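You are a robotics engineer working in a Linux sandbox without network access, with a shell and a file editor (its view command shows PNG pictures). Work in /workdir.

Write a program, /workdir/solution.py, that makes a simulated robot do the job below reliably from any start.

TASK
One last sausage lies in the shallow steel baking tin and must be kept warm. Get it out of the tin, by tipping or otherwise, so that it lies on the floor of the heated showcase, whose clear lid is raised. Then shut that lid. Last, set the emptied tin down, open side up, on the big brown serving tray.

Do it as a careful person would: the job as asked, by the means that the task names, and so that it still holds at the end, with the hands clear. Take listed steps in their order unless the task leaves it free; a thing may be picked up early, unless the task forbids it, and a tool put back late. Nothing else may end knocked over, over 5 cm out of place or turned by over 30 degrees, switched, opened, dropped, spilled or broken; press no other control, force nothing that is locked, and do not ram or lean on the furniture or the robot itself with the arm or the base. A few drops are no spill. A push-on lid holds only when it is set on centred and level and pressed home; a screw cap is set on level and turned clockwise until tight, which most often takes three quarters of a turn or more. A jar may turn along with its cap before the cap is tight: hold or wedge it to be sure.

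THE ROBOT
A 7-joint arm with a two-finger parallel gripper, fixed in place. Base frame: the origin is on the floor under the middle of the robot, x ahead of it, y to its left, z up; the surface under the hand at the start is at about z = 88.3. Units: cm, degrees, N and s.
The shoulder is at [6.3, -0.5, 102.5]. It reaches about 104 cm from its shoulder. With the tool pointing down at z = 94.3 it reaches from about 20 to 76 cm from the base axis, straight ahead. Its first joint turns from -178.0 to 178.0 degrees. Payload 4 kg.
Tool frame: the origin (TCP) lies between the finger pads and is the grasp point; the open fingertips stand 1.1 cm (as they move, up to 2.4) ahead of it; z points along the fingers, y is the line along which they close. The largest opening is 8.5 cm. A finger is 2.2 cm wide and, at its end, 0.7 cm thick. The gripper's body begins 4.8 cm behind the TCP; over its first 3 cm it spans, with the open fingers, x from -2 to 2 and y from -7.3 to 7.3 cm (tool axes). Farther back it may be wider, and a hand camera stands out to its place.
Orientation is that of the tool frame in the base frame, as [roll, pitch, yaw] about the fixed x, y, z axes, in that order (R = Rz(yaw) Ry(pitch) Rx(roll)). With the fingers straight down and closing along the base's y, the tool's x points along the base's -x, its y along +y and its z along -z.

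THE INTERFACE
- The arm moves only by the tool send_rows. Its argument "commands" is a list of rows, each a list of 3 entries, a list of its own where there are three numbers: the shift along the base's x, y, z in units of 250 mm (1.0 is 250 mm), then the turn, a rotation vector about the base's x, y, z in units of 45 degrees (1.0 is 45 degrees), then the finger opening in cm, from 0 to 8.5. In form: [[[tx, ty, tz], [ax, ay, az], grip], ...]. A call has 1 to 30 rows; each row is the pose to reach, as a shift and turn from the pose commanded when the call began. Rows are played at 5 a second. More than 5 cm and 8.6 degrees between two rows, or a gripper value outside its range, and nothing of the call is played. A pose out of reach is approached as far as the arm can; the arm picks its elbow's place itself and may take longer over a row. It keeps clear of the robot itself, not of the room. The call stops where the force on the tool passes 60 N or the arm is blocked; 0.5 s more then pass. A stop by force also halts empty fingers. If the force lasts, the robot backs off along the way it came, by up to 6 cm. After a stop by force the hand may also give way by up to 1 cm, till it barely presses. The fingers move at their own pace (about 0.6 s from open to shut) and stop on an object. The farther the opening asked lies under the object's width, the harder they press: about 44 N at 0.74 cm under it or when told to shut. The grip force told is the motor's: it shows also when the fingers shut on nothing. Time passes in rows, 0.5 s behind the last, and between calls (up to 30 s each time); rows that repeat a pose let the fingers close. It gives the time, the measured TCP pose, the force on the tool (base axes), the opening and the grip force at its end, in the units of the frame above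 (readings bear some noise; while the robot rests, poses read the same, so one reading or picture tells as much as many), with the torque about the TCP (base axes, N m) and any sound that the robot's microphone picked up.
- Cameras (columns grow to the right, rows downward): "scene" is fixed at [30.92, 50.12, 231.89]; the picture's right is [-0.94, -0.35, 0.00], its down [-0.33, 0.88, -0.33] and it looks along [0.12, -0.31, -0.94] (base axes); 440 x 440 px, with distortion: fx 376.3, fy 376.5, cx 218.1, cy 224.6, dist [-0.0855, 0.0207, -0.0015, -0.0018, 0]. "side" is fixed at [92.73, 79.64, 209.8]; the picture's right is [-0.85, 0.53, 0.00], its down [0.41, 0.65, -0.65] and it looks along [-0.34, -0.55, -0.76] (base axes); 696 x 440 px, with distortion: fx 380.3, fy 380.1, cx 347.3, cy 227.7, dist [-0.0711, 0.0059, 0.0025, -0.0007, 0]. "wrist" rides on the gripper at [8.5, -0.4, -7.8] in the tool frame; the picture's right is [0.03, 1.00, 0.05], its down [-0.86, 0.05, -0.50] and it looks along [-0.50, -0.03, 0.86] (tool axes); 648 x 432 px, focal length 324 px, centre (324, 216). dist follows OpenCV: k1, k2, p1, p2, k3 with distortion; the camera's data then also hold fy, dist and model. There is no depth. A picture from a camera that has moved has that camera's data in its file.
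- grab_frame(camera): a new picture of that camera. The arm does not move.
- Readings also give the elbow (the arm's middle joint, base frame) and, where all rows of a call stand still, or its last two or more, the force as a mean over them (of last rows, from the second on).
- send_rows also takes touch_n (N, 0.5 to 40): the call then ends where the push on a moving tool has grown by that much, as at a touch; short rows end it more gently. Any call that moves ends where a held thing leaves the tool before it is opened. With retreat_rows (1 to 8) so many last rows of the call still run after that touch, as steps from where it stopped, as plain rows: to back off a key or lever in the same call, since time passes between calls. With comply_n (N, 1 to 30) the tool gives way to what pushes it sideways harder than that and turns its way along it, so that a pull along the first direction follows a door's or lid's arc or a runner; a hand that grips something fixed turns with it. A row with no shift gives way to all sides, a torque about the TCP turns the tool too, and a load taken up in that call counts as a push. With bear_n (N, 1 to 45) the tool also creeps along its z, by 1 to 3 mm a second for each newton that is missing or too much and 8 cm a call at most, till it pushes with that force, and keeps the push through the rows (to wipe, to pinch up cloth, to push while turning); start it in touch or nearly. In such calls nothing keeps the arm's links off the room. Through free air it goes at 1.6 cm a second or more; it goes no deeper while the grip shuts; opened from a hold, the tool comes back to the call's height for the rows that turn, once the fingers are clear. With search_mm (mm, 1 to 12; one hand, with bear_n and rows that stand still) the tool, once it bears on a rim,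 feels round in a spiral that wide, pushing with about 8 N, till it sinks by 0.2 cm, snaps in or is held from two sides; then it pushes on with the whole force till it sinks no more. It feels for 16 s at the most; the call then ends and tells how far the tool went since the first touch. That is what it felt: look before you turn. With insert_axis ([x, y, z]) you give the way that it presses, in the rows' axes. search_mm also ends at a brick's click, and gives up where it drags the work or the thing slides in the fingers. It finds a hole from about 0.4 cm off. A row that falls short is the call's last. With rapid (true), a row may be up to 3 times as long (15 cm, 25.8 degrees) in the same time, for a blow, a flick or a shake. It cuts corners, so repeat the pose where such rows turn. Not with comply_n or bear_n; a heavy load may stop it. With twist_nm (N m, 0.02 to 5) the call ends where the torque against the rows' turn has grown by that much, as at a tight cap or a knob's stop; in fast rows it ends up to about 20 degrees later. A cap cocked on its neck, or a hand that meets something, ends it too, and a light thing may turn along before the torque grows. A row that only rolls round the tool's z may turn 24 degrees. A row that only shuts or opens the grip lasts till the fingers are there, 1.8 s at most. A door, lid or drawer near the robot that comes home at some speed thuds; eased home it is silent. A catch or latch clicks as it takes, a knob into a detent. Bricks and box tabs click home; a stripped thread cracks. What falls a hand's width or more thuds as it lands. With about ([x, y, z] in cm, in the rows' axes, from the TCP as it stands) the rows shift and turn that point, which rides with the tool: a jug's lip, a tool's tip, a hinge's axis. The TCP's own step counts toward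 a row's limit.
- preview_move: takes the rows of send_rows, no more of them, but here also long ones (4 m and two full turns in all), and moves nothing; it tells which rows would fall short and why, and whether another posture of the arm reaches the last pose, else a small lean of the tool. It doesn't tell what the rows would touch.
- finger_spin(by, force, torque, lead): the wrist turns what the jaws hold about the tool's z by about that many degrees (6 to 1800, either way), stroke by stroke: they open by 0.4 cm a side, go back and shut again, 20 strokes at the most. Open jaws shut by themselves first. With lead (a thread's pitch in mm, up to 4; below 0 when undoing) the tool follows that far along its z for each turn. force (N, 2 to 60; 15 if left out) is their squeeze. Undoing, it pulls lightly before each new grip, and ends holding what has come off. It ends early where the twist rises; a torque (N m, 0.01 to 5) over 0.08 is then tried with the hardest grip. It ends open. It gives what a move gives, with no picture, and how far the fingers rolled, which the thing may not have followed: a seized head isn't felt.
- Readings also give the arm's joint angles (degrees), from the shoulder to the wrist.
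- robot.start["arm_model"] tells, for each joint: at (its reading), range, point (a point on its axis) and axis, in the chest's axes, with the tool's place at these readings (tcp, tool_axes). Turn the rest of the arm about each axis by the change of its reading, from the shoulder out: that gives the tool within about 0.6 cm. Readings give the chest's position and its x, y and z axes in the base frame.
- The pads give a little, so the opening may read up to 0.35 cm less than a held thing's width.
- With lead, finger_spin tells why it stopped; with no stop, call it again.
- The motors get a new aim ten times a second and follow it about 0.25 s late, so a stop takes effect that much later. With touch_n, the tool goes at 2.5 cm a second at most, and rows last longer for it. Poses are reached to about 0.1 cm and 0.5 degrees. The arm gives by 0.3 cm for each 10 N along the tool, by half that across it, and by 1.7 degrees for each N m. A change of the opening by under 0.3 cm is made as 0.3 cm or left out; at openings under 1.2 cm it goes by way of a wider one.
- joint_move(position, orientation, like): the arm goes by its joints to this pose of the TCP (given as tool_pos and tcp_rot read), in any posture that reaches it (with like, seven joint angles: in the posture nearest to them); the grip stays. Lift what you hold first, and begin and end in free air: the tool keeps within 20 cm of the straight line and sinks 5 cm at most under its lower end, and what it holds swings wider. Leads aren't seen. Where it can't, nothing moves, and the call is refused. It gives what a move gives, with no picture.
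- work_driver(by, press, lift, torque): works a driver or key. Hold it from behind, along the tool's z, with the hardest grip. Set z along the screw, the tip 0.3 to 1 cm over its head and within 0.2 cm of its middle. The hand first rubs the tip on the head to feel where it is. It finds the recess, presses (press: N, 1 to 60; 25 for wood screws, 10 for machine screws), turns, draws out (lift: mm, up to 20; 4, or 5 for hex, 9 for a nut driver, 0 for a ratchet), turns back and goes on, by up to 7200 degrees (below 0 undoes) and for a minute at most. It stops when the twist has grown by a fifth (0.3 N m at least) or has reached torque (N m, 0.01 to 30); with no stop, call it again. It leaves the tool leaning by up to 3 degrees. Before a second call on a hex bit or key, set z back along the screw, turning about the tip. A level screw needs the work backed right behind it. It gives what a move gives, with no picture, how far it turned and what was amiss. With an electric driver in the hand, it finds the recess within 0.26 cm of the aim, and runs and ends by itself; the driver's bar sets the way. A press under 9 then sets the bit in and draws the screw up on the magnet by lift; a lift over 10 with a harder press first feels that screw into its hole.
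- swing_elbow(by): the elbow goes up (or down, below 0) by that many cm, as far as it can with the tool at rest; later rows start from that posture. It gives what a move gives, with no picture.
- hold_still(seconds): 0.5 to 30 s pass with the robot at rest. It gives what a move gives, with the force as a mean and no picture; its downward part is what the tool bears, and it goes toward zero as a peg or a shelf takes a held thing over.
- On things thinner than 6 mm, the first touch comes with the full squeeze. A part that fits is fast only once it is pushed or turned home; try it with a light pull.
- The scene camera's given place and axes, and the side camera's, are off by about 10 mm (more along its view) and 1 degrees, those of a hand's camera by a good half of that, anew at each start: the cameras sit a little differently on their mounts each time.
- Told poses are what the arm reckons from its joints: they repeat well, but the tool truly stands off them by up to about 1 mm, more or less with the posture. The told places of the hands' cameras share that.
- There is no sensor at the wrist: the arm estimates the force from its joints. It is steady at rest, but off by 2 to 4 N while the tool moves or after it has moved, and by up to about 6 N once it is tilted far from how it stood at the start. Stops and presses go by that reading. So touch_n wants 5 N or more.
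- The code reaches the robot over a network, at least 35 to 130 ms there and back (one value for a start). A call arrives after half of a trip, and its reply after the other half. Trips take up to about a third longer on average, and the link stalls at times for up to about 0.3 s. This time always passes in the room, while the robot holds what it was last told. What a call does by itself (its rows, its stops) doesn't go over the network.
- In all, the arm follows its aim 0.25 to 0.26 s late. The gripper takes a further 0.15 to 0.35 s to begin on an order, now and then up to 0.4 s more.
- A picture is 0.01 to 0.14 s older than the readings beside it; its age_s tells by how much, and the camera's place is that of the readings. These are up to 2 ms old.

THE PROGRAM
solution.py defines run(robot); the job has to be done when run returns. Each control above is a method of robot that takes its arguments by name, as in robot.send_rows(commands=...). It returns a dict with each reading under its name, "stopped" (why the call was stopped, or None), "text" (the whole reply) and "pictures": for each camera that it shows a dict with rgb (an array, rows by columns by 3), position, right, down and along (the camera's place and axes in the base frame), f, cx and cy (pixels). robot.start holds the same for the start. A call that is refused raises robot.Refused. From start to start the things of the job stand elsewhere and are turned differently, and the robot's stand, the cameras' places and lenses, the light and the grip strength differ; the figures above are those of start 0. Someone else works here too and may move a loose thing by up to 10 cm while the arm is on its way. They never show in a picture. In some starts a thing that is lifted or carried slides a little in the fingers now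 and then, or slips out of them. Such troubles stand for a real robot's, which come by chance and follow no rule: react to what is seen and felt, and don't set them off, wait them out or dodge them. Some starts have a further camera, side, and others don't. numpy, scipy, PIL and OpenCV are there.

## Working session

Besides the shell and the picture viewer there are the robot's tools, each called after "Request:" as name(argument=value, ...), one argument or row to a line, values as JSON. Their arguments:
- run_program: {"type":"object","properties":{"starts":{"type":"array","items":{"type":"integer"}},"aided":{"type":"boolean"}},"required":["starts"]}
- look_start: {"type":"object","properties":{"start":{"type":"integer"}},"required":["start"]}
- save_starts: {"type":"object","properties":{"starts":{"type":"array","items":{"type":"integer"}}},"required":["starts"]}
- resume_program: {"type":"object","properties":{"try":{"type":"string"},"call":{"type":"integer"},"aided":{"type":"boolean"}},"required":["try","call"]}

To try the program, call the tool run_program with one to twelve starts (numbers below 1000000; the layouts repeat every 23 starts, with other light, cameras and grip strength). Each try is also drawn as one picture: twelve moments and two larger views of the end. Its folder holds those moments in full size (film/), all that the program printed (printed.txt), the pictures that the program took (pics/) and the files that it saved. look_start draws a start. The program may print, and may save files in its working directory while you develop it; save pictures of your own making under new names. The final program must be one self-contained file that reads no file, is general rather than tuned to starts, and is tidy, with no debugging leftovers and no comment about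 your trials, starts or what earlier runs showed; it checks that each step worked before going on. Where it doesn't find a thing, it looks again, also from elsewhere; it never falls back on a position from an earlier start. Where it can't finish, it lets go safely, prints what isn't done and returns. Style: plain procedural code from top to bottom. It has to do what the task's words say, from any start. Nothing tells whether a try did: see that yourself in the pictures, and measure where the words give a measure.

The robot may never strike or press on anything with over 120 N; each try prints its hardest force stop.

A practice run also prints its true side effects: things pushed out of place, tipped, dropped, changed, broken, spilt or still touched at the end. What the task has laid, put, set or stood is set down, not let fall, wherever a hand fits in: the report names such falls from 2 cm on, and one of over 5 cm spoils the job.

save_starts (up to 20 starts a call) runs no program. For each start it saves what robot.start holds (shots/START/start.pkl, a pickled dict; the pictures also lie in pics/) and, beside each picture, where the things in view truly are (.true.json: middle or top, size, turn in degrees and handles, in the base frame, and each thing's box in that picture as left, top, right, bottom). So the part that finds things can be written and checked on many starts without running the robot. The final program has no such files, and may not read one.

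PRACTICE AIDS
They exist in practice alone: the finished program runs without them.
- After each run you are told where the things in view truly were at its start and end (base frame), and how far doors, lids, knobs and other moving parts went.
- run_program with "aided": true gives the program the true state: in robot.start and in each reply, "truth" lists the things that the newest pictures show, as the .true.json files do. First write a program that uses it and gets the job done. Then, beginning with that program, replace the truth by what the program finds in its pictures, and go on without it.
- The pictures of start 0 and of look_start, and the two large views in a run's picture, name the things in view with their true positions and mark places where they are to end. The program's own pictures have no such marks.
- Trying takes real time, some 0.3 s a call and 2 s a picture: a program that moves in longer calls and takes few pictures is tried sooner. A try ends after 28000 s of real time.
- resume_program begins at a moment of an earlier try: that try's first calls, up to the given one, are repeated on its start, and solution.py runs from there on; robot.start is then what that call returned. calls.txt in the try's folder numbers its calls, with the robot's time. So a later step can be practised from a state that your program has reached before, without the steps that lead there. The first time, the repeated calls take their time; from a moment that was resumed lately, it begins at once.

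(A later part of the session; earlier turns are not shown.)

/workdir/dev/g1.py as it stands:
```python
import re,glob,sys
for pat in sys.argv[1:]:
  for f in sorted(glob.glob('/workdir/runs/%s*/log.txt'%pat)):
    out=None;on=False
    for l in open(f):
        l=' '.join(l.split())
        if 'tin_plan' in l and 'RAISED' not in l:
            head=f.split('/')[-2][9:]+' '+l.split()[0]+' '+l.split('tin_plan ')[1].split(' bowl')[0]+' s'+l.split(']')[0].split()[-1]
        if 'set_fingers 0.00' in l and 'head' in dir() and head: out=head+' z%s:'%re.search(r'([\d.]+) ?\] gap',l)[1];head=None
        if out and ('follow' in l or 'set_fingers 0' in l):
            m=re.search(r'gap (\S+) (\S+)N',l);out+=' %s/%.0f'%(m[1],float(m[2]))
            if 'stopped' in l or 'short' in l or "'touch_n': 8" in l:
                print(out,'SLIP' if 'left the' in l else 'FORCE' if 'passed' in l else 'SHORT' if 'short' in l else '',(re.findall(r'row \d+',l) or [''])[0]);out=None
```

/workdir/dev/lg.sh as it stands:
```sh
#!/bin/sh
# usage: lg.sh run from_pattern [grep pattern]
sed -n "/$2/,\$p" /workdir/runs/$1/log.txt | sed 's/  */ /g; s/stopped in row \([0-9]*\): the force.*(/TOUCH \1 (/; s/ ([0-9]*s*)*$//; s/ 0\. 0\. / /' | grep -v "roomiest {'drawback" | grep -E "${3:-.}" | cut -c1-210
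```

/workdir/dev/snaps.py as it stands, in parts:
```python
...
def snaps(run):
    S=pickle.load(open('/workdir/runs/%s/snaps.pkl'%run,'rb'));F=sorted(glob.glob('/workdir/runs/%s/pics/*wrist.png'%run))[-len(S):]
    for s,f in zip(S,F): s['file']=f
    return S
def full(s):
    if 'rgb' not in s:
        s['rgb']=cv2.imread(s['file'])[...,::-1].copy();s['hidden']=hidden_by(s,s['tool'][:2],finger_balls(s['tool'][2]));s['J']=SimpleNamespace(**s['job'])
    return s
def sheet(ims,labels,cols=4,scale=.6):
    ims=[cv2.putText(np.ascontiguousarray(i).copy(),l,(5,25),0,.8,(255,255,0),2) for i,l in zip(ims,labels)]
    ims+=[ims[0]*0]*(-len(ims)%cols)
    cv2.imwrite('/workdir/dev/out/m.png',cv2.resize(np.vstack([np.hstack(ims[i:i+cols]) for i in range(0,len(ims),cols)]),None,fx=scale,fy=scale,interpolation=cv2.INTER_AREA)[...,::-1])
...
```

Request:
run_program(
  starts=[79,92,95,72,111,119,101,102,117,99,110,118],
  aided=true,
)

```text
start 79: the program ran to its end; ended at 253 s after 117 calls; force stops 0; side effects: none; picture: runs/045_start79/film.png
truly, at the start (base frame, cm): sausage middle [34.0, 16.1, 88.9], turned -89.0 degrees; heated showcase floor top [71.4, -16.2, 96.1], turned -89.0 degrees; showcase lid middle [69.0, -16.2, 145.7], turned to 66.8 degrees (shut 0.0, open 72.0); baking tray middle [34.0, 16.2, 88.2], turned -89.0 degrees; serving tray middle [68.5, 53.0, 88.6], turned 103.0 degrees
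truly, at the end (base frame, cm): sausage middle [65.3, -6.3, 97.1], turned -89.0 degrees; heated showcase floor top [71.4, -16.2, 96.1], turned -89.0 degrees; showcase lid middle [65.2, -16.3, 125.3], turned to -0.0 degrees (shut 0.0, open 72.0); baking tray middle [69.0, 53.2, 88.7], turned -88.0 degrees; serving tray middle [68.5, 53.0, 88.6], turned 103.0 degrees
truly, parts that move: showcase lid turns from 0 (shut) to 72 (open) degrees: 66.8 at the start, -0 to 66.8 on the way, -0 at the end; showcase heat dial turns from 0 (shut) to 180 (open) degrees: 0 at the start, 0 to 0 on the way, 0 at the end
put_tin_on_tray: the tin slipped out
The job is done.

start 92: the program ran to its end; ended at 229 s after 101 calls; force stops 0; side effects: none; picture: runs/045_start92/film.png
truly, at the start (base frame, cm): sausage middle [37.2, 20.6, 89.9], turned -89.0 degrees; heated showcase floor top [74.9, -14.5, 97.0], turned -89.0 degrees; showcase lid middle [69.5, -14.6, 142.6], turned to 51.6 degrees (shut 0.0, open 72.0); baking tray middle [37.2, 20.8, 89.1], turned -89.0 degrees; serving tray middle [69.7, 52.1, 89.5], turned 178.0 degrees
truly, at the end (base frame, cm): sausage middle [69.0, -4.4, 98.1], turned -87.0 degrees; heated showcase floor top [74.9, -14.5, 97.0], turned -89.0 degrees; showcase lid middle [68.6, -14.6, 126.2], turned to -0.0 degrees (shut 0.0, open 72.0); baking tray middle [70.0, 52.3, 89.6], turned -12.0 degrees; serving tray middle [69.7, 52.1, 89.5], turned 178.0 degrees
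truly, parts that move: showcase lid turns from 0 (shut) to 72 (open) degrees: 51.6 at the start, -0 to 51.6 on the way, -0 at the end; showcase heat dial turns from 0 (shut) to 180 (open) degrees: 0 at the start, 0 to 0 on the way, 0 at the end
The job is done.

start 95: the program ran to its end; ended at 322 s after 109 calls; force stops 0; side effects: none; picture: runs/045_start95/film.png
truly, at the start (base frame, cm): sausage middle [37.5, -1.9, 89.7], turned -91.0 degrees; heated showcase floor top [74.1, -24.4, 96.8], turned -91.0 degrees; showcase lid middle [72.9, -24.4, 147.6], turned to 71.9 degrees (shut 0.0, open 72.0); baking tray middle [37.5, -1.7, 89.0], turned -91.0 degrees; serving tray middle [76.0, 33.3, 89.3], turned -86.0 degrees; cereal bowl middle [38.9, 25.5, 90.9], turned -41.0 degrees; showcase heat dial middle [51.5, -45.9, 93.3], turned to 0.0 degrees (shut 0.0, open 180.0)
truly, at the end (base frame, cm): sausage middle [68.0, -14.2, 97.8], turned -91.0 degrees; heated showcase floor top [74.1, -24.4, 96.8], turned -91.0 degrees; showcase lid middle [67.8, -24.3, 126.0], turned to -0.0 degrees (shut 0.0, open 72.0); baking tray middle [76.6, 33.2, 89.5], turned -96.0 degrees; serving tray middle [76.1, 33.3, 89.3], turned -86.0 degrees; cereal bowl middle [38.9, 25.5, 90.9], turned -41.0 degrees
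truly, parts that move: showcase lid turns from 0 (shut) to 72 (open) degrees: 71.9 at the start, -0 to 71.9 on the way, -0 at the end; showcase heat dial turns from 0 (shut) to 180 (open) degrees: 0 at the start, 0 to 0 on the way, 0 at the end
The job is done.

start 72: the program ran to its end; ended at 253 s after 103 calls; force stops 0; side effects: none; picture: runs/045_start72/film.png
truly, at the start (base frame, cm): sausage middle [37.5, -1.9, 89.7], turned -91.0 degrees; heated showcase floor top [74.1, -24.4, 96.8], turned -91.0 degrees; showcase lid middle [72.9, -24.4, 147.6], turned to 71.9 degrees (shut 0.0, open 72.0); baking tray middle [37.5, -1.7, 89.0], turned -91.0 degrees; serving tray middle [76.0, 33.3, 89.3], turned -86.0 degrees; cereal bowl middle [38.9, 25.5, 90.9], turned -41.0 degrees; showcase heat dial middle [51.5, -45.9, 93.3], turned to 0.0 degrees (shut 0.0, open 180.0)
truly, at the end (base frame, cm): sausage middle [68.5, -14.2, 97.8], turned -89.0 degrees; heated showcase floor top [74.1, -24.4, 96.8], turned -91.0 degrees; showcase lid middle [67.8, -24.3, 126.0], turned to -0.0 degrees (shut 0.0, open 72.0); baking tray middle [76.6, 33.5, 89.5], turned -97.0 degrees; serving tray middle [76.1, 33.4, 89.3], turned -86.0 degrees; cereal bowl middle [38.9, 25.5, 90.9], turned -41.0 degrees
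truly, parts that move: showcase lid turns from 0 (shut) to 72 (open) degrees: 71.9 at the start, -0 to 71.9 on the way, -0 at the end; showcase heat dial turns from 0 (shut) to 180 (open) degrees: 0 at the start, 0 to 0 on the way, 0 at the end
The job is done.

start 111: the program ran to its end; ended at 796 s after 246 calls; force stops 0; side effects: none; picture: runs/045_start111/film.png
truly, at the start (base frame, cm): sausage middle [33.4, 23.3, 89.7], turned -91.0 degrees; heated showcase floor top [69.9, -10.8, 96.7], turned -91.0 degrees; showcase lid middle [66.7, -10.7, 145.5], turned to 63.1 degrees (shut 0.0, open 72.0); baking tray middle [33.4, 23.5, 88.9], turned -91.0 degrees; serving tray middle [77.4, 64.9, 89.3], turned 93.0 degrees
truly, at the end (base frame, cm): sausage middle [64.4, -0.5, 97.9], turned -89.0 degrees; heated showcase floor top [69.9, -10.8, 96.7], turned -91.0 degrees; showcase lid middle [63.7, -10.7, 125.9], turned to -0.0 degrees (shut 0.0, open 72.0); baking tray middle [33.5, 23.5, 88.9], turned -91.0 degrees; serving tray middle [77.4, 64.9, 89.3], turned 93.0 degrees
truly, parts that move: showcase lid turns from 0 (shut) to 72 (open) degrees: 63.1 at the start, -0 to 63.1 on the way, -0 at the end; showcase heat dial turns from 0 (shut) to 180 (open) degrees: 0 at the start, 0 to 0 on the way, 0 at the end
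put_tin_on_tray: the fingers missed the tin's wall
put_tin_on_tray: the fingers missed the tin's wall
put_tin_on_tray: no grip on the tin reaches the tray
put_tin_on_tray: the fingers missed the tin's wall
put_tin_on_tray: the fingers missed the tin's wall
put_tin_on_tray: no grip on the tin reaches the tray
put_tin_on_tray: no grip on the tin reaches the tray
Not done: setting the tin on the serving tray.

start 119: the program ran to its end; ended at 219 s after 96 calls; force stops 0; side effects: none; picture: runs/045_start119/film.png
truly, at the start (base frame, cm): sausage middle [32.0, 17.5, 88.7], turned -85.0 degrees; heated showcase floor top [71.6, -13.0, 95.9], turned -85.0 degrees; showcase lid middle [66.5, -13.4, 141.8], turned to 52.7 degrees (shut 0.0, open 72.0); baking tray middle [31.9, 17.6, 88.1], turned -85.0 degrees; serving tray middle [65.5, 56.4, 88.4], turned 121.0 degrees
truly, at the end (base frame, cm): sausage middle [64.9, -3.5, 96.9], turned -84.0 degrees; heated showcase floor top [71.6, -13.0, 95.9], turned -85.0 degrees; showcase lid middle [65.4, -13.5, 125.1], turned to -0.0 degrees (shut 0.0, open 72.0); baking tray middle [66.1, 56.6, 88.5], turned 120.0 degrees; serving tray middle [65.5, 56.4, 88.4], turned 121.0 degrees; cereal bowl middle [26.9, 43.6, 90.0], turned -91.0 degrees
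truly, parts that move: showcase lid turns from 0 (shut) to 72 (open) degrees: 52.7 at the start, -0 to 52.7 on the way, -0 at the end; showcase heat dial turns from 0 (shut) to 180 (open) degrees: 0 at the start, 0 to 0 on the way, 0 at the end
The job is done.

start 101: the program ran to its end; ended at 220 s after 99 calls; force stops 0; side effects: none; picture: runs/045_start101/film.png
truly, at the start (base frame, cm): sausage middle [31.3, 21.9, 90.3], turned -89.0 degrees; heated showcase floor top [69.1, -22.2, 97.4], turned -89.0 degrees; showcase lid middle [64.4, -22.2, 144.2], turned to 56.0 degrees (shut 0.0, open 72.0); baking tray middle [31.3, 22.1, 89.5], turned -89.0 degrees; serving tray middle [74.7, 49.2, 89.9], turned -62.0 degrees
truly, at the end (base frame, cm): sausage middle [63.0, -12.3, 98.5], turned -88.0 degrees; heated showcase floor top [69.1, -22.2, 97.4], turned -89.0 degrees; showcase lid middle [62.9, -22.3, 126.6], turned to -0.0 degrees (shut 0.0, open 72.0); baking tray middle [75.4, 49.4, 90.0], turned 108.0 degrees; serving tray middle [74.7, 49.2, 89.9], turned -62.0 degrees
truly, parts that move: showcase lid turns from 0 (shut) to 72 (open) degrees: 56 at the start, -0 to 56 on the way, -0 at the end; showcase heat dial turns from 0 (shut) to 180 (open) degrees: 0 at the start, 0 to 0 on the way, 0 at the end
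The job is done.

start 102: the program ran to its end; ended at 549 s after 223 calls; force stops 0; side effects: none; picture: runs/045_start102/film.png
truly, at the start (base frame, cm): sausage middle [34.0, 16.1, 88.9], turned -89.0 degrees; heated showcase floor top [71.4, -16.2, 96.1], turned -89.0 degrees; showcase lid middle [69.0, -16.2, 145.7], turned to 66.8 degrees (shut 0.0, open 72.0); baking tray middle [34.0, 16.2, 88.2], turned -89.0 degrees; serving tray middle [68.5, 53.0, 88.6], turned 103.0 degrees
truly, at the end (base frame, cm): sausage middle [65.3, -6.3, 97.1], turned -89.0 degrees; heated showcase floor top [71.4, -16.2, 96.1], turned -89.0 degrees; showcase lid middle [65.2, -16.3, 125.3], turned to -0.0 degrees (shut 0.0, open 72.0); baking tray middle [69.1, 53.4, 88.7], turned -88.0 degrees; serving tray middle [68.6, 52.8, 88.6], turned 103.0 degrees
truly, parts that move: showcase lid turns from 0 (shut) to 72 (open) degrees: 66.8 at the start, -0 to 66.8 on the way, -0 at the end; showcase heat dial turns from 0 (shut) to 180 (open) degrees: 0 at the start, 0 to 0 on the way, 0 at the end
put_tin_on_tray: stopped in row 8: the held thing left the tool; the commanded pose is now the measured one
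put_tin_on_tray: stopped in row 17: the held thing left the tool; the commanded pose is now the measured one
put_tin_on_tray: stopped in row 12: the held thing left the tool; the commanded pose is now the measured one
The job is done.

start 117: the program ran to its end; ended at 246 s after 109 calls; force stops 0; side effects: none; picture: runs/045_start117/film.png
truly, at the start (base frame, cm): sausage middle [40.1, 1.2, 88.6], turned -89.0 degrees; heated showcase floor top [77.9, -32.5, 95.8], turned -89.0 degrees; showcase lid middle [75.2, -32.6, 145.1], turned to 65.6 degrees (shut 0.0, open 72.0); baking tray middle [40.1, 1.4, 87.9], turned -89.0 degrees; serving tray middle [77.4, 39.2, 88.2], turned 169.0 degrees
truly, at the end (base frame, cm): sausage middle [71.7, -22.7, 96.8], turned -87.0 degrees; heated showcase floor top [77.9, -32.5, 95.8], turned -89.0 degrees; showcase lid middle [71.7, -32.6, 124.9], turned to -0.0 degrees (shut 0.0, open 72.0); baking tray middle [75.6, 38.2, 88.4], turned -11.0 degrees; serving tray middle [77.4, 39.2, 88.2], turned 168.0 degrees; cereal bowl middle [43.0, 28.6, 89.8], turned -100.0 degrees
truly, parts that move: showcase lid turns from 0 (shut) to 72 (open) degrees: 65.6 at the start, -0 to 65.6 on the way, -0 at the end; showcase heat dial turns from 0 (shut) to 180 (open) degrees: 0 at the start, 0 to 0 on the way, 0 at the end
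The job is done.

start 99: the program ran to its end; ended at 364 s after 136 calls; force stops 0; side effects: none; picture: runs/045_start99/film.png
truly, at the start (base frame, cm): sausage middle [37.5, 9.7, 89.6], turned -92.0 degrees; heated showcase floor top [68.3, -20.0, 96.7], turned -92.0 degrees; showcase lid middle [64.1, -19.8, 144.0], turned to 58.0 degrees (shut 0.0, open 72.0); baking tray middle [37.5, 9.9, 88.9], turned -92.0 degrees; serving tray middle [77.7, 37.0, 89.2], turned 41.0 degrees; showcase heat dial middle [45.6, -41.3, 93.2], turned to 0.0 degrees (shut 0.0, open 180.0)
truly, at the end (base frame, cm): sausage middle [62.8, -9.6, 97.7], turned -91.0 degrees; heated showcase floor top [68.3, -20.0, 96.7], turned -92.0 degrees; showcase lid middle [62.1, -19.8, 125.8], turned to -0.0 degrees (shut 0.0, open 72.0); baking tray middle [78.5, 36.9, 89.3], turned -149.0 degrees; serving tray middle [77.7, 37.0, 89.2], turned 41.0 degrees
truly, parts that move: showcase lid turns from 0 (shut) to 72 (open) degrees: 58 at the start, -0 to 58 on the way, -0 at the end; showcase heat dial turns from 0 (shut) to 180 (open) degrees: 0 at the start, 0 to 0 on the way, 0 at the end
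The job is done.

start 110: the program ran to its end; ended at 286 s after 116 calls; force stops 0; side effects: none; picture: runs/045_start110/film.png
truly, at the start (base frame, cm): sausage middle [29.5, 31.9, 90.4], turned -45.0 degrees; heated showcase floor top [83.9, 30.3, 97.6], turned -45.0 degrees; showcase lid middle [81.4, 27.7, 145.9], turned to 61.2 degrees (shut 0.0, open 72.0); baking tray middle [29.4, 32.0, 89.8], turned -45.0 degrees; serving tray middle [37.8, 85.1, 90.2], turned -180.0 degrees
truly, at the end (base frame, cm): sausage middle [66.7, 34.3, 98.6], turned -43.0 degrees; heated showcase floor top [83.9, 30.3, 97.6], turned -45.0 degrees; showcase lid middle [79.5, 25.8, 126.8], turned to -0.0 degrees (shut 0.0, open 72.0); baking tray middle [38.1, 85.8, 90.3], turned -170.0 degrees; serving tray middle [37.8, 85.1, 90.2], turned -180.0 degrees
truly, parts that move: showcase lid turns from 0 (shut) to 72 (open) degrees: 61.2 at the start, -0 to 61.2 on the way, -0 at the end; showcase heat dial turns from 0 (shut) to 180 (open) degrees: 0 at the start, 0 to 0 on the way, 0 at the end
The job is done.

start 118: the program ran to its end; ended at 229 s after 99 calls; force stops 0; side effects: none; picture: runs/045_start118/film.png
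truly, at the start (base frame, cm): sausage middle [37.5, -1.9, 89.7], turned -91.0 degrees; heated showcase floor top [74.1, -24.4, 96.8], turned -91.0 degrees; showcase lid middle [72.9, -24.4, 147.6], turned to 71.9 degrees (shut 0.0, open 72.0); baking tray middle [37.5, -1.7, 89.0], turned -91.0 degrees; serving tray middle [76.0, 33.3, 89.3], turned -86.0 degrees; cereal bowl middle [38.9, 25.5, 90.9], turned -41.0 degrees; showcase heat dial middle [51.5, -45.9, 93.3], turned to 0.0 degrees (shut 0.0, open 180.0)
truly, at the end (base frame, cm): sausage middle [68.2, -14.3, 97.8], turned -90.0 degrees; heated showcase floor top [74.1, -24.4, 96.8], turned -91.0 degrees; showcase lid middle [67.8, -24.3, 126.0], turned to 0.3 degrees (shut 0.0, open 72.0); baking tray middle [74.5, 31.6, 89.5], turned -86.0 degrees; serving tray middle [76.0, 33.3, 89.3], turned -86.0 degrees; cereal bowl middle [38.9, 25.5, 90.9], turned -41.0 degrees
truly, parts that move: showcase lid turns from 0 (shut) to 72 (open) degrees: 71.9 at the start, 0.3 to 71.9 on the way, 0.3 at the end; showcase heat dial turns from 0 (shut) to 180 (open) degrees: 0 at the start, 0 to 0 on the way, 0 at the end
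The job is done.
```

```bash
cd /workdir/dev && ./lg.sh 045_start111 "shut_lid ==" "tin_plan|on_tray RAISED|TOUCH|left|search|still|set_fingers" | head -60; grep fit_case ../runs/045_start111/log.txt; python3 g1.py 045 | cut -c1-170
```

```text
t146 set_fingers 0.00 p [ 35.22 -10.07 120.38] gap 0.00 14.4N F [4.2, -0.2, -3.5] q [ -1 -41 22 126 -12 36 -59]
t158 search serving tray [-3.33 86.98 87.98 89.06 0.92] 0.46 TRUE [77.4, 64.9, 89.3] yaw 93.0 tilt 0
t163 search bowl [33.94 48.78 87.98 0. 1. ] 0.23
t163 search baking tray [33.42 24.95 87.98 -1.19 0.89] 0.32 TRUE [33.4, 23.5, 88.9] yaw -91.0 tilt 1
t166 search baking tray [33.51 25.96 87.98 -1.18 0.89] 0.26 TRUE [33.4, 23.5, 88.9] yaw -91.0 tilt 1
t169 search baking tray [33.41 24.24 87.98 -1.48 0.91] 0.31 TRUE [33.4, 23.5, 88.9] yaw -91.0 tilt 1
t172 search baking tray [33.5 25.75 87.98 -0.1 0.89] 0.24 TRUE [33.4, 23.5, 88.9] yaw -91.0 tilt 1
t175 search baking tray [33.37 24.95 87.98 -1.7 0.89] 0.31 TRUE [33.4, 23.5, 88.9] yaw -91.0 tilt 1
t175 tin_plan N 14 tilt 34 grip (20, 90, 30) 20 bowl 126.1 d 145.0 room 3.2 [-3.2 85.79 89.98 89.06 0.89]
t207 search baking tray [33.83 25.06 87.68 -0.53 0.89] 0.11 TRUE [33.4, 23.5, 88.9] yaw -91.0 tilt 1
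t207 search baking tray [31.71 19.28 87.98 -1.99 0.89] 0.17 TRUE [33.4, 23.5, 88.9] yaw -91.0 tilt 1
t207 still_there False
t213 search baking tray [33.61 26. 87.98 -1.92 0.89] 0.26 TRUE [33.4, 23.5, 88.9] yaw -91.0 tilt 1
t215 search baking tray [33.51 24.25 87.98 -1.45 0.91] 0.31 TRUE [33.4, 23.5, 88.9] yaw -91.0 tilt 1
t218 search baking tray [33.55 25.91 87.98 -0.55 0.89] 0.23 TRUE [33.4, 23.5, 88.9] yaw -91.0 tilt 1
t221 search baking tray [33.37 24.95 87.98 -0.92 0.89] 0.31 TRUE [33.4, 23.5, 88.9] yaw -91.0 tilt 1
t221 tin_plan N 14 tilt 18 grip (10, -90, -10) 20 bowl 103.7 d 143.8 room 2.4 [-3.07 84.59 89.98 89.06 0.89]
t254 search baking tray [33.51 25.45 87.68 -0.68 0.89] 0.11 TRUE [33.4, 23.5, 88.9] yaw -91.0 tilt 1
t254 search baking tray [43.14 14.06 87.98 -0.92 0.89] 0.13 TRUE [33.4, 23.5, 88.9] yaw -91.0 tilt 1
t254 still_there False
t258 search baking tray [33.58 25.84 87.98 -0.93 0.89] 0.28 TRUE [33.4, 23.5, 88.9] yaw -91.0 tilt 1
t258 tin_plan N 14 tilt 34 grip (20, 90, 30) 20 bowl 126.1 d 145.1 room 3.2 [-3.2 85.79 89.98 89.06 0.89]
t291 search baking tray [34.02 25.44 87.84 0.57 0.89] 0.10 TRUE [33.4, 23.5, 88.9] yaw -91.0 tilt 1
t291 search baking tray [31.81 19.38 87.98 0.69 0.89] 0.16 TRUE [33.4, 23.5, 88.9] yaw -91.0 tilt 1
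t291 still_there False
t294 follow {'touch_n': 6} -> [ 40.8 26.8 89.4 -30.1 18.8 94.3] | p [40.85 26.87 92.88] gap 2.57 0.0N F [-3.1, 2.7, -0.2] q [ 41 50 -5 62 11 103 48] | TOUCH 8
t296 set_fingers 1.25 p [40.85 26.87 92.88] gap 1.27 0.0N F [-2.8, 2.5, -1.1] q [ 41 50 -5 62 11 103 48]
t298 follow {'touch_n': 6} -> [ 40.8 26.9 89.4 -30. 18.7 94.2] | p [40.87 26.9 92.22] gap 1.24 0.0N F [-2.4, 2.6, 0.1] q [ 41 50 -5 63 11 102 48] | TOUCH 6
t300 set_fingers 0.00 p [40.88 26.9 92.22] gap 0.00 16.6N F [-2.3, 2.2, -0.8] q [ 41 50 -5 63 11 102 48]
t300 put_tin_on_tray RAISED Setback("the fingers missed the tin's wall")
t302 set_fingers 1.40 p [40.78 26.93 92.24] gap 1.40 0.1N F [-2.7, 1.8, 0.3] q [ 41 50 -5 63 12 102 48]
t315 search serving tray [-19.99 81.97 87.98 -0.94 0.91] 0.48 TRUE [77.4, 64.9, 89.3] yaw 93.0 tilt 0
t320 search bowl [34.14 48.73 87.98 0. 1.02] 0.37
t320 search baking tray [33.54 25.73 87.98 -0.94 0.9 ] 0.32 TRUE [33.5, 23.5, 88.9] yaw -91.0 tilt 1
t324 search baking tray [33.68 24.03 87.98 -1.17 0.91] 0.31 TRUE [33.5, 23.5, 88.9] yaw -91.0 tilt 1
t327 search baking tray [33.62 25.86 87.98 -1.14 0.91] 0.31 TRUE [33.5, 23.5, 88.9] yaw -91.0 tilt 1
t330 search baking tray [33.63 26.03 87.98 -0.52 0.89] 0.31 TRUE [33.5, 23.5, 88.9] yaw -91.0 tilt 1
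t330 tin_plan N 14 tilt 42 grip (10, -90, 10) 10 bowl 0.0 d 161.3 room -74.6 [ 53.6 48.9 89.28 329.65 0.89]
t362 search baking tray [33.73 26.06 87.68 0.09 0.89] 0.09 TRUE [33.5, 23.5, 88.9] yaw -91.0 tilt 1
t362 search baking tray [33.78 22.99 87.98 1.1 0.89] 0.10 TRUE [33.5, 23.5, 88.9] yaw -91.0 tilt 1
t362 still_there True
t365 follow {'touch_n': 6} -> [26.6 25.6 89.4 9.9 -9.9 90.5] | p [26.7 25.7 92.39] gap 2.60 0.1N F [-0.1, 0.4, 1.5] q [ 50 4 -3 130 4 32 35] | TOUCH 8
t367 set_fingers 1.25 p [26.7 25.7 92.4] gap 1.21 0.1N F [-0.1, 0.6, 0.7] q [ 50 4 -3 130 4 32 35]
t369 follow {'touch_n': 6} -> [26.7 25.7 89.4 9.9 -9.8 90.4] | p [26.69 25.65 91.74] gap 1.21 0.1N F [0.1, -0.1, 0.5] q [ 50 5 -3 131 4 30 35] | TOUCH 6
t371 set_fingers 0.00 p [26.69 25.65 91.74] gap 0.00 15.7N F [0.0, -0.1, -0.4] q [ 50 5 -3 131 4 30 34]
t371 put_tin_on_tray RAISED Setback("the fingers missed the tin's wall")
t372 set_fingers 1.40 p [26.7 25.66 91.76] gap 1.40 0.1N F [0.3, 0.1, -0.3] q [ 50 5 -3 131 4 30 34]
t383 search serving tray [-14.14 92.72 87.98 88.92 1.04] 0.42 TRUE [77.4, 64.9, 89.3] yaw 93.0 tilt 0
t389 search bowl [33.91 48.76 87.98 0. 1. ] 0.27
t389 search baking tray [33.24 23.31 87.98 -1.48 1.04] 0.36 TRUE [33.5, 23.5, 88.9] yaw -91.0 tilt 1
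t393 search baking tray [33.48 23.25 87.98 -1.18 1.06] 0.24 TRUE [33.5, 23.5, 88.9] yaw -91.0 tilt 1
t393 tin_plan RAISED Setback('no grip on the tin reaches the tray')
t393 put_tin_on_tray RAISED Setback('no grip on the tin reaches the tray')
t436 search serving tray [-9.45 90.11 87.98 88.8 0.91] 0.48 TRUE [77.4, 64.9, 89.3] yaw 93.0 tilt 0
t442 search bowl [34.07 48.8 87.98 0. 1.01] 0.51
t442 search baking tray [33.65 25.52 87.98 -0.97 0.91] 0.33 TRUE [33.5, 23.5, 88.9] yaw -91.0 tilt 1
t446 search baking tray [33.43 24.91 87.98 -1.37 0.89] 0.31 TRUE [33.5, 23.5, 88.9] yaw -91.0 tilt 1
t446 tin_plan N 14 tilt 34 grip (10, 90, 40) 20 bowl 156.1 d 173.6 room 1.8 [-9.25 88.93 89.98 78.8 0.89]
t479 search baking tray [33.8 24.53 87.68 -0.81 0.89] 0.12 TRUE [33.5, 23.5, 88.9] yaw -91.0 tilt 1
t479 search baking tray [34.01 18.52 87.98 -6.53 0.89] 0.19 TRUE [33.5, 23.5, 88.9] yaw -91.0 tilt 1
t39 fit_case_and_mount [ 70.05 -10.86  96.48   0.     0.    -1.17   1.  ] [ 0.26  0.14  0.69  0.57 -0.18 -0.22] [69.9, -10.8, 96.7] (1s)
101 t155 N 26 tilt 35 grip (20, 90, 30) 20 s1. z91.76: 0.37/28 0.41/28 0.41/28 0.41/29 0.41/29 0.41/28 0.37/29  row 11
102 t161 N 15 tilt 58 grip (10, 90, 10) 20 s0.98 z90.46: 0.52/19 0.44/17 0.44/17 0.40/17 0.40/16 0.00/15 SLIP row 8
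102 t248 N 15 tilt 58 grip (10, -90, 40) 20 s1. z90.37: 0.56/19 0.48/18 0.48/18 0.00/16 SLIP row 17
102 t307 N 15 tilt 58 grip (20, 90, 10) 10 s1. z90.44: 0.36/16 0.40/17 0.40/17 0.40/16 0.40/16 0.44/18 0.52/18  row 9
102 t377 N 15 tilt 58 grip (10, -90, 30) 20 s0.98 z90.44: 0.56/4 0.56/19 0.48/18 0.48/18 0.40/17 0.40/16 0.40/17 0.40/17  row 7
102 t437 N 15 tilt 58 grip (20, -90, 40) 20 s0.99 z90.71: 0.36/17 0.40/17 0.44/17 0.00/16 SLIP row 12
102 t494 N 15 tilt 58 grip (20, -90, 40) 20 s1.02 z92.28: 0.36/16 0.36/17 0.36/17 0.36/17 0.36/17 0.36/16 0.36/16  row 10
110 t153 N 35 tilt 37 grip (10, -90, 0) 20 s1.06 z91.64: 0.55/42 0.47/41 0.47/41 0.40/40 0.47/40 0.35/40 0.40/40  row 7
110 t221 N 35 tilt 37 grip (20, 90, -50) 20 s1.04 z91.63: 0.40/39 0.40/40 0.40/40 0.40/40 0.40/40 0.40/39 0.40/40  row 11
111 t258 N 14 tilt 34 grip (20, 90, 30) 20 s0.89 z92.22: 0.00/17 1.40/0 1.40/0 1.40/0 8.53/0 8.53/0 8.53/0 8.53/0 2.60/0 2.60/0  row 8
111 t330 N 14 tilt 42 grip (10, -90, 10) 10 s0.89 z91.74: 0.00/16 1.40/0 1.40/0 1.40/0 8.49/0 8.49/0 8.49/0 8.49/0 8.49/0 8.49/0 8.49/0 2.60/0 2.60/0 2.57/0 2.57/0 8.53/0
111 t539 N 14 tilt 58 grip (20, 90, 30) 10 s0.89 z92.22: 0.00/16 1.40/0 1.40/0 1.40/0 8.53/0 8.53/0 2.67/0 2.67/0 2.64/0 2.64/0  row 8
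117 t181 N 26 tilt 35 grip (10, 90, -10) 20 s1.01 z89.91: 0.56/31 0.49/30 0.43/30 0.40/30 0.40/29 0.36/29 0.36/30  row 10
118 t162 N 26 tilt 39 grip (10, -90, 20) 20 s1.05 z91.04: 0.61/32 0.48/31 0.48/30 0.45/30 0.45/30 0.45/30 0.38/30  row 12
119 t152 N 36 tilt 29 grip (20, 90, 30) 20 s1.02 z90.23: 0.36/41 0.40/41 0.40/41 0.40/41 0.40/41 0.40/42 0.36/41  row 11
72 t169 N 17 tilt 42 grip (10, -90, 20) 20 s1.06 z91.03: 0.59/22 0.53/22 0.53/21 0.47/21 0.53/22 0.40/21 0.40/20  row 8
79 t155 N 29 tilt 37 grip (20, 90, 30) 20 s1. z90.44: 0.36/32 0.40/32 0.36/33 0.00/28 1.40/0 1.40/0 1.40/0 8.52/0 8.52/0 2.56/0 2.56/0  row 13
79 t200 N 29 tilt 37 grip (10, -90, 20) 20 s1. z90.53: 0.56/34 0.48/34 0.48/34 0.40/32 0.40/33 0.40/32 0.36/32  row 9
92 t167 N 31 tilt 37 grip (10, -90, -40) 20 s1.01 z91.14: 0.56/36 0.48/36 0.48/35 0.36/34 0.36/34 0.40/34 0.36/34  row 10
95 t238 N 19 tilt 42 grip (10, -90, 20) 20 s1.05 z91.06: 0.61/26 0.51/25 0.48/25 0.45/24 0.45/24 0.38/24 0.38/24  row 10
99 t200 N 18 tilt 50 grip (10, -90, -10) 10 s1.04 z90.83: 0.61/12 0.61/21 0.50/20 0.47/20 0.43/19 0.43/19 0.47/19 0.58/21  row 7
99 t279 N 18 tilt 58 grip (10, -90, 40) 20 s1.04 z90.84: 0.61/6 0.61/21 0.50/21 0.50/21 0.40/19 0.40/19 0.40/19 0.40/19  row 10
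```

```bash
cd /workdir/dev && grep "search serving" ../runs/045_start111/log.txt | cut -c1-130; grep -h "search serving" ../runs/0[34]*/log.txt | awk '{for(i=1;i<=NF;i++) if($i=="TRUE") print $(i-1)}' | sort -n | awk '{a[NR]=$1} END{print a[1],a[3],a[int(NR*.1)],a[int(NR*.5)],a[NR]}'; python3 - <<'E'
from snaps import *
F=sorted(glob.glob('/workdir/runs/045_start111/pics/*.png'))
S=snaps('045_start111')
sheet([full(S[k])['rgb'] for k in (0,1,2,3,12,13,14,15)],[str(k+1) for k in (0,1,2,3,12,13,14,15)])
E
```

```text
t39 search serving tray [ 5.21 92.29 87.98  0.    0.   -1.17  0.97] 0.52 TRUE [77.4, 64.9, 89.3] yaw 93.0 tilt 0 (5s)
t158 search serving tray [-3.33 86.98 87.98  0.    0.   89.06  0.92] 0.46 TRUE [77.4, 64.9, 89.3] yaw 93.0 tilt 0 (1s)
t315 search serving tray [-19.99  81.97  87.98   0.     0.    -0.94   0.91] 0.48 TRUE [77.4, 64.9, 89.3] yaw 93.0 tilt 0 (1s)
t383 search serving tray [-14.14  92.72  87.98   0.     0.    88.92   1.04] 0.42 TRUE [77.4, 64.9, 89.3] yaw 93.0 tilt 0 (1s)
t436 search serving tray [-9.45 90.11 87.98  0.    0.   88.8   0.91] 0.48 TRUE [77.4, 64.9, 89.3] yaw 93.0 tilt 0 (1s)
t594 search serving tray [-18.32  83.5   87.98   0.     0.    -0.96   0.91] 0.49 TRUE [77.4, 64.9, 89.3] yaw 93.0 tilt 0 (1s)
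t694 search serving tray [-17.52  91.82  87.98   0.     0.    89.04   0.91] 0.46 TRUE [77.4, 64.9, 89.3] yaw 93.0 tilt 0 (1s)
t750 search serving tray [-13.33  99.06  87.98   0.     0.   -90.95   1.03] 0.44 TRUE [77.4, 64.9, 89.3] yaw 93.0 tilt 0 (1s)
0.42 0.42 0.46 0.55 0.65
```

View /workdir/dev/out/m.png

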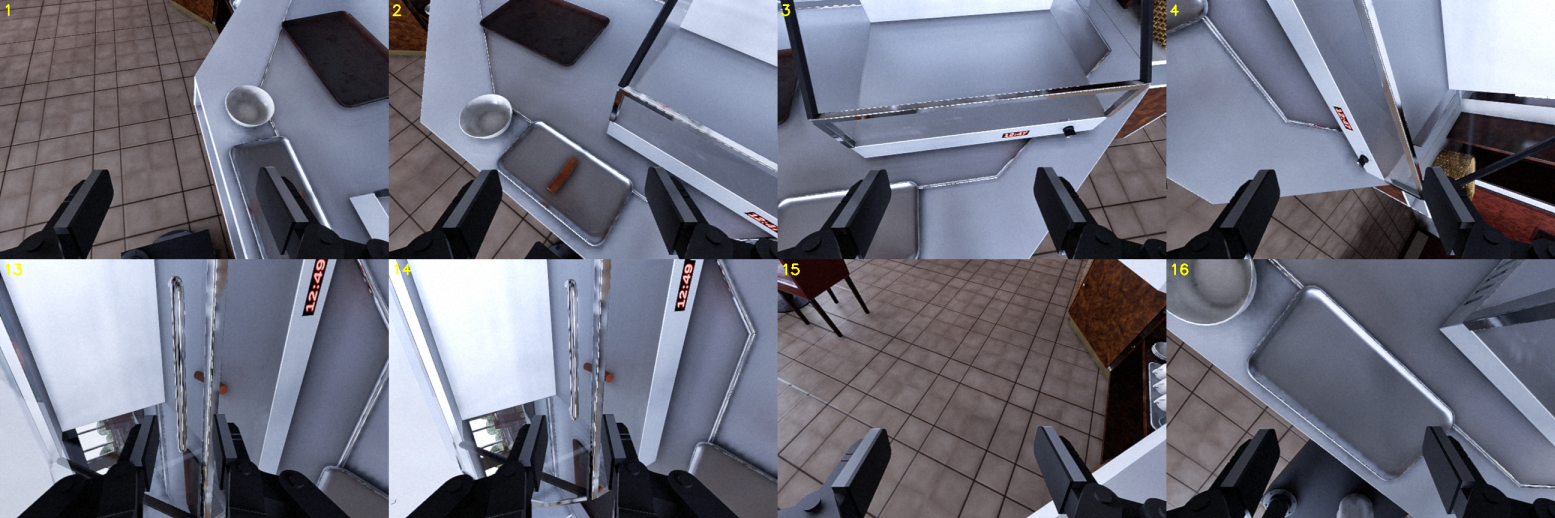

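```bash
cd /workdir/dev && for f in ../runs/0[234]*/log.txt; do grep -m1 "search bowl" $f | sed 's/.*\] \(0\.[0-9]*\).*/\1/'; done | sort -n | tr '\n' ' '; cat t9.py t9r.py; ./lg.sh 045_start95 "shut_lid ==" "tin_plan|search|still" | cut -c1-130;  ./lg.sh 045_start99 "shut_lid ==" "tin_plan|search|still" | cut -c1-130
```

```text
0.52 0.53 0.53 0.54 0.54 0.55 0.55 0.55 0.55 0.56 0.57 0.57 0.57 0.57 0.58 0.58 0.58 0.58 0.58 0.59 0.59 0.59 0.59 0.59 0.59 0.60 0.60 0.60 0.60 0.60 0.60 0.60 0.60 0.60 0.61 0.61 0.61 0.61 0.62 0.62 0.62 0.62 0.63 0.63 0.63 0.63 0.63 0.63 from t5 import *
_s=sn.search;last={}
def s2(*a,**k):
    r=_s(*a,**k);last['r']=r;return r
sn.search=s2
D=[s for s in tinset(sys.argv[2]) if s['kind'] in('look','none') and '011_start66' not in s['id']];out=[]
for s in D[int(sys.argv[1])::2]:
    full(s);tin_in(s['J'],s,s['aim']);f,sc=last['r'];out.append((s['id'],s['kind'],s['range'],sc,err(f,s['true']),f));s.pop('cache',0);s.pop('rgb')
    pickle.dump(out,open('out/t9_%s.pkl'%sys.argv[1],'wb'))
import pickle,numpy as np
R=sorted(pickle.load(open('out/t9_0.pkl','rb'))+pickle.load(open('out/t9_1.pkl','rb')),key=lambda r:r[0])
good=[r for r in R if r[1]=='look' and abs(r[4][0])<1 and abs(r[4][1])<2 and abs(r[4][2])<5]
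print(len(R),len(good),np.percentile([r[3] for r in good],[0,1,5,25,50]).round(2))
for r in R:
    if not any(r is g for g in good) and (r[1]=='look' or r[3]>.17): print(r[0],r[1],'%.0f %.2f'%r[2:4],r[4].round(1))
t151 search serving tray [76.15 33.28 88.49 3.7 1.06] 0.57 TRUE [76.0, 33.3, 89.3] yaw -86.0 tilt 0
t156 search bowl [38.9 25.16 88.49 0. 0.98] 0.46
t156 search baking tray [37.63 -1.58 88.49 -1.4 1.06] 0.34 TRUE [37.5, -1.7, 89.0] yaw -91.0 tilt 1
t159 search baking tray [37.39 -1.79 88.49 -1.23 1.06] 0.33 TRUE [37.5, -1.7, 89.0] yaw -91.0 tilt 1
t159 tin_plan N 19 tilt 42 grip (10, -90, 20) 20 bowl 1.8 d 11.7 room 2.7 [76.15 33.28 90.49 -6.3 1.06]
t193 search baking tray [37.26 -1.9 88.54 -1.31 1.06] 0.05 TRUE [37.5, -1.7, 89.0] yaw -91.0 tilt 1
t193 search baking tray [30.55 -9.23 88.49 0.17 1.06] 0.09 TRUE [37.5, -1.7, 89.0] yaw -91.0 tilt 1
t193 still_there False
t199 search baking tray [37.58 -1.72 88.49 -1.32 1.05] 0.33 TRUE [37.5, -1.7, 89.0] yaw -91.0 tilt 1
t199 tin_plan N 19 tilt 42 grip (10, -90, 20) 20 bowl 1.5 d 11.3 room 2.9 [76.15 33.28 90.49 -6.3 1.05]
t232 search baking tray [37.21 -1.8 88.62 -1.13 1.05] 0.05 TRUE [37.5, -1.7, 89.0] yaw -91.0 tilt 1
t232 search baking tray [30.42 -9.21 88.49 -1.14 1.05] 0.08 TRUE [37.5, -1.7, 89.0] yaw -91.0 tilt 1
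t232 still_there False
t238 search baking tray [37.49 -1.67 88.49 -1.41 1.05] 0.32 TRUE [37.5, -1.7, 89.0] yaw -91.0 tilt 1
t238 tin_plan N 19 tilt 42 grip (10, -90, 20) 20 bowl 1.9 d 11.8 room 2.8 [76.15 33.28 90.49 -6.3 1.05]
t271 search baking tray [37.29 -1.85 88.46 -0.79 1.05] 0.05 TRUE [37.5, -1.7, 89.0] yaw -91.0 tilt 1
t271 search baking tray [30.48 -9.08 88.49 -0.25 1.05] 0.08 TRUE [37.5, -1.7, 89.0] yaw -91.0 tilt 1
t271 still_there False
t309 search serving tray [76.17 33.31 88.49 3.83 1.06] 0.57 TRUE [76.1, 33.3, 89.3] yaw -86.0 tilt 0
t313 search bowl [75.5 23.82 88.49 0. 0.98] 0.21
t313 search baking tray [76.59 33.22 88.49 -6.05 1.09] 0.51 TRUE [76.6, 33.2, 89.5] yaw -96.0 tilt 0
t313 search baking tray [76.42 33.2 89.19 -6.46 1.07] 0.52 TRUE [76.6, 33.2, 89.5] yaw -96.0 tilt 0
t152 search serving tray [ 78.02 37.06 88.21 -49. 1.04] 0.54 TRUE [77.7, 37.0, 89.2] yaw 41.0 tilt 0
t158 search bowl [37.62 44.7 88.21 0. 1.01] 0.25
t158 search baking tray [37.66 9.79 88.21 -1.8 1.05] 0.39 TRUE [37.5, 9.9, 88.9] yaw -92.0 tilt 1
t161 search baking tray [37.73 9.87 88.21 -0.95 1.04] 0.39 TRUE [37.5, 9.9, 88.9] yaw -92.0 tilt 1
t161 tin_plan N 18 tilt 58 grip (10, -90, 0) 20 bowl 0.0 d 15.2 room -39.9 [ 36.64 20.31 89.51 295.93 1.04]
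t194 search baking tray [37.67 10.18 88.21 -0.28 1.04] 0.12 TRUE [37.5, 9.9, 88.9] yaw -92.0 tilt 1
t194 search baking tray [37.64 12.47 88.21 -0.15 1.04] 0.16 TRUE [37.5, 9.9, 88.9] yaw -92.0 tilt 1
t194 still_there False
t200 search baking tray [37.69 9.79 88.21 -1.91 1.04] 0.40 TRUE [37.5, 9.9, 88.9] yaw -92.0 tilt 1
t200 tin_plan N 18 tilt 50 grip (10, -90, -10) 10 bowl 0.0 d 14.2 room -46.9 [34.44 8.34 89.51 9.11 1.04]
t232 search baking tray [37.47 10.26 88.22 -0.91 1.04] 0.16 TRUE [37.5, 9.9, 88.9] yaw -92.0 tilt 1
t232 search baking tray [37.55 10.19 88.21 -0.53 1.04] 0.18 TRUE [37.5, 9.9, 88.9] yaw -92.0 tilt 1
t232 still_there True
t270 search serving tray [ 77.97 37.27 88.21 -48.94 1.05] 0.54 TRUE [77.7, 37.0, 89.2] yaw 41.0 tilt 0
t275 search bowl [ 43.64 -10.35 88.21 0. 0.94] 0.21
t275 search baking tray [34.72 8.4 88.21 10.74 1.04] 0.43 TRUE [34.8, 8.5, 88.9] yaw -80.0 tilt 1
t279 search baking tray [35.02 8.47 88.21 11.1 1.04] 0.43 TRUE [34.8, 8.5, 88.9] yaw -80.0 tilt 1
t279 tin_plan N 18 tilt 58 grip (10, -90, 40) 20 bowl 0.0 d 5.9 room 2.8 [ 77.97 37.27 90.21 -58.94 1.04]
t291 search baking tray [34.88 8.81 88.07 9.96 1.04] 0.30 TRUE [34.8, 8.5, 88.9] yaw -80.0 tilt 1
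t291 search baking tray [34.76 8.54 88.21 9.66 1.04] 0.29 TRUE [34.8, 8.5, 88.9] yaw -80.0 tilt 1
t291 still_there True
t343 search serving tray [ 77.97 37.13 88.21 -48.1 1.05] 0.53 TRUE [77.7, 37.0, 89.2] yaw 41.0 tilt 0
t347 search bowl [70.29 32.91 88.21 0. 1.07] 0.19
t347 search baking tray [ 78.62 36.99 88.21 -58.82 1.07] 0.58 TRUE [78.5, 36.9, 89.3] yaw -149.0 tilt 0
t347 search baking tray [ 78.53 37.07 88.91 -59.02 1.05] 0.58 TRUE [78.5, 36.9, 89.3] yaw -149.0 tilt 0
```

```bash
cd /workdir/dev && ./lg.sh 045_start102 "shut_lid ==" "tin_plan|search|still|left|SOUND" | cut -c1-170
```

```text
t152 search serving tray [68.74 53.12 87.75 12.51 1. ] 0.55 TRUE [68.5, 53.0, 88.6] yaw 103.0 tilt 0
t157 search bowl [34.25 23.51 87.75 0. 1.04] 0.18
t157 search baking tray [34.13 16.2 87.75 0.52 0.98] 0.44 TRUE [34.0, 16.2, 88.2] yaw -89.0 tilt 1
t161 search baking tray [34.05 16.21 87.75 1.07 0.98] 0.36 TRUE [34.0, 16.2, 88.2] yaw -89.0 tilt 1
t161 tin_plan N 15 tilt 58 grip (10, 90, 10) 20 bowl 0.0 d 11.2 room -36.8 [ 38.49 29.59 89.05 147.22 0.98]
t193 search baking tray [34.21 16.27 87.6 0.04 0.98] 0.18 TRUE [34.0, 16.2, 88.2] yaw -89.0 tilt 1
t193 search baking tray [34.31 16.68 87.75 0.9 0.98] 0.17 TRUE [34.0, 16.2, 88.2] yaw -89.0 tilt 1
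t193 still_there True
t222 follow -> [45.5 25.5 91.7 2.1 22.2 59. ] | p [ 41.59 31.39 101.39] gap 0.00 14.6N F [-1.2, -1.4, 0.9] q [85 37 56 78 -8 80 22] | stopped in row 8: the held thing lef
t222 put_tin_on_tray RAISED Setback('stopped in row 8: the held thing left the tool; the commanded pose is now the measured one')
t237 search serving tray [68.71 53.04 87.75 12.67 0.99] 0.55 TRUE [68.5, 53.0, 88.6] yaw 103.0 tilt 0
t242 search bowl [27.53 47.31 87.75 0. 1. ] 0.54
t242 search baking tray [ 40.17 32.39 87.75 -31.91 1.02] 0.37 TRUE [40.4, 32.7, 88.3] yaw -122.0 tilt 1
t245 search baking tray [ 40.65 33.39 87.75 -32.27 0.97] 0.30 TRUE [40.4, 32.7, 88.3] yaw -122.0 tilt 1
t248 search baking tray [ 40.55 32.88 87.75 -31.71 1. ] 0.43 TRUE [40.4, 32.7, 88.3] yaw -122.0 tilt 1
t248 tin_plan N 15 tilt 58 grip (10, -90, 40) 20 bowl 0.0 d 6.8 room 2.4 [68.71 53.04 89.75 2.67 1. ]
t260 search baking tray [ 40.5 32.92 87.45 -33.21 1. ] 0.25 TRUE [40.4, 32.7, 88.3] yaw -122.0 tilt 1
t260 search baking tray [ 40.07 32.76 87.75 -34.38 1. ] 0.23 TRUE [40.4, 32.7, 88.3] yaw -122.0 tilt 1
t260 still_there True
t284 follow -> [ 38.5 32.4 109.3 52.7 4.2 44. ] | p [ 38.5 32.26 107.59] gap 0.00 16.5N F [-0.1, -1.9, 4.2] q [-18 16 -38 110 -53 56 57] | stopped in row 17: the held thi
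t284 put_tin_on_tray RAISED Setback('stopped in row 17: the held thing left the tool; the commanded pose is now the measured one')
t299 search serving tray [68.82 53.07 87.75 12.63 1. ] 0.56 TRUE [68.5, 53.0, 88.6] yaw 103.0 tilt 0
t304 search bowl [27.45 47.23 87.75 0. 1.01] 0.41
t304 search baking tray [ 36.86 35.42 87.75 -36.55 0.99] 0.40 TRUE [36.6, 35.4, 88.3] yaw -126.0 tilt 1
t307 search baking tray [ 36.45 35.02 87.75 -36.77 1. ] 0.24 TRUE [36.6, 35.4, 88.3] yaw -126.0 tilt 1
t307 tin_plan N 15 tilt 58 grip (20, 90, 10) 10 bowl 0.0 d 7.9 room -37.2 [ 38.62 30.3 89.05 142.57 1. ]
t331 search baking tray [ 36.86 35.47 87.54 -35.86 1. ] 0.20 TRUE [36.6, 35.4, 88.3] yaw -126.0 tilt 1
t331 search baking tray [ 37.44 35.61 87.75 -36.08 1. ] 0.18 TRUE [36.6, 35.4, 88.3] yaw -126.0 tilt 1
t331 still_there True
t369 search serving tray [68.77 53.02 87.75 12.56 1. ] 0.47 TRUE [68.5, 53.0, 88.6] yaw 103.0 tilt 0
t373 search bowl [27.51 47.3 87.75 0. 1. ] 0.44
t373 search baking tray [ 38.51 30.69 87.75 -39.29 1.01] 0.38 TRUE [38.8, 30.9, 88.3] yaw -129.0 tilt 1
t377 search baking tray [ 38.65 30.94 87.75 -38.52 0.98] 0.32 TRUE [38.8, 30.9, 88.3] yaw -129.0 tilt 1
t377 tin_plan N 15 tilt 58 grip (10, -90, 30) 20 bowl 0.0 d 4.9 room 2.3 [66.93 51.47 89.75 12.56 0.98]
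t384 search baking tray [ 38.52 31.3 88.05 -39.36 0.98] 0.17 TRUE [38.8, 30.9, 88.3] yaw -129.0 tilt 1
t384 search baking tray [ 37.96 30.18 87.75 -39.22 0.98] 0.18 TRUE [38.8, 30.9, 88.3] yaw -129.0 tilt 1
t384 still_there True
t429 search serving tray [68.83 52.86 87.75 12.86 0.99] 0.54 TRUE [68.6, 52.8, 88.6] yaw 103.0 tilt 0
t433 search bowl [66.78 56.44 87.75 0. 1. ] 0.20
t433 search baking tray [67.98 50.08 87.75 -1.45 1.02] 0.52 TRUE [68.2, 50.0, 88.7] yaw -92.0 tilt 0
t433 search baking tray [67.95 49.98 88.45 -1.64 1. ] 0.53 TRUE [68.2, 50.0, 88.7] yaw -92.0 tilt 0
t437 search baking tray [68.22 50.04 87.75 -1.57 1.02] 0.47 TRUE [68.2, 50.0, 88.7] yaw -92.0 tilt 0
t437 search baking tray [68.21 50.13 88.45 -1.35 0.99] 0.45 TRUE [68.2, 50.0, 88.7] yaw -92.0 tilt 0
t437 tin_plan N 15 tilt 58 grip (20, -90, 40) 20 bowl 0.0 d 4.6 room 2.6 [68.83 52.86 89.75 2.86 0.99]
t446 search baking tray [67.71 49.68 88.75 -2.07 0.99] 0.31 TRUE [68.2, 50.0, 88.7] yaw -92.0 tilt 0
t446 search baking tray [67.96 50.06 88.45 -1.58 0.99] 0.32 TRUE [68.2, 50.0, 88.7] yaw -92.0 tilt 0
t446 still_there True
t463 follow -> [ 54.8 52.1 109.9 52.7 4.5 44.4] | p [ 54.56 52.53 101.7 ] gap 0.00 16.4N F [0.6, -2.3, 2.1] q [ 19 44 -27 67 -22 47 38] | stopped in row 12: the held thin
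t463 put_tin_on_tray RAISED Setback('stopped in row 12: the held thing left the tool; the commanded pose is now the measured one')
t477 search serving tray [68.86 52.87 87.75 12.6 1. ] 0.47 TRUE [68.6, 52.8, 88.6] yaw 103.0 tilt 0
t481 search bowl [58.47 44.96 87.75 0. 1.04] 0.20
t481 search baking tray [ 60.45 52.96 87.75 -13.32 1. ] 0.41 TRUE [61.0, 52.2, 89.7] yaw -103.0 tilt 4
t481 search baking tray [ 60.68 52.01 88.45 -12.51 1.02] 0.46 TRUE [61.0, 52.2, 89.7] yaw -103.0 tilt 4
t486 search baking tray [ 60.3 52.68 87.75 -12.58 1. ] 0.29 TRUE [61.0, 52.2, 89.7] yaw -103.0 tilt 4
t486 search baking tray [ 60.32 52.96 88.45 -13.07 0.97] 0.28 TRUE [61.0, 52.2, 89.7] yaw -103.0 tilt 4
t490 search baking tray [ 60.45 52.8 87.75 -13.4 1.01] 0.39 TRUE [61.0, 52.2, 89.7] yaw -103.0 tilt 4
t490 search baking tray [ 60.73 52.04 88.45 -12.67 1.02] 0.42 TRUE [61.0, 52.2, 89.7] yaw -103.0 tilt 4
t494 search baking tray [ 60.35 53.6 87.75 -13.28 0.97] 0.27 TRUE [61.0, 52.2, 89.7] yaw -103.0 tilt 4
t494 search baking tray [ 60.77 52.04 88.45 -12.14 1.02] 0.26 TRUE [61.0, 52.2, 89.7] yaw -103.0 tilt 4
t494 tin_plan N 15 tilt 58 grip (20, -90, 40) 20 bowl 0.0 d 3.2 room 2.1 [68.86 52.87 89.75 2.6 1.02]
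t502 search baking tray [ 61.26 52.17 88.15 -13.44 1.02] 0.23 TRUE [61.0, 52.2, 89.7] yaw -103.0 tilt 4
t502 search baking tray [ 59.98 52.08 88.45 -16.88 1.02] 0.22 TRUE [61.0, 52.2, 89.7] yaw -103.0 tilt 4
t502 still_there True
t537 search serving tray [68.83 52.91 87.75 12.96 0.99] 0.54 TRUE [68.6, 52.8, 88.6] yaw 103.0 tilt 0
t541 search bowl [68.13 59.97 87.75 0. 1.03] 0.21
t541 search baking tray [69.05 53.4 87.75 2.63 1.02] 0.54 TRUE [69.1, 53.4, 88.7] yaw -88.0 tilt 0
t541 search baking tray [69.06 53.39 88.45 2.46 1. ] 0.54 TRUE [69.1, 53.4, 88.7] yaw -88.0 tilt 0
```

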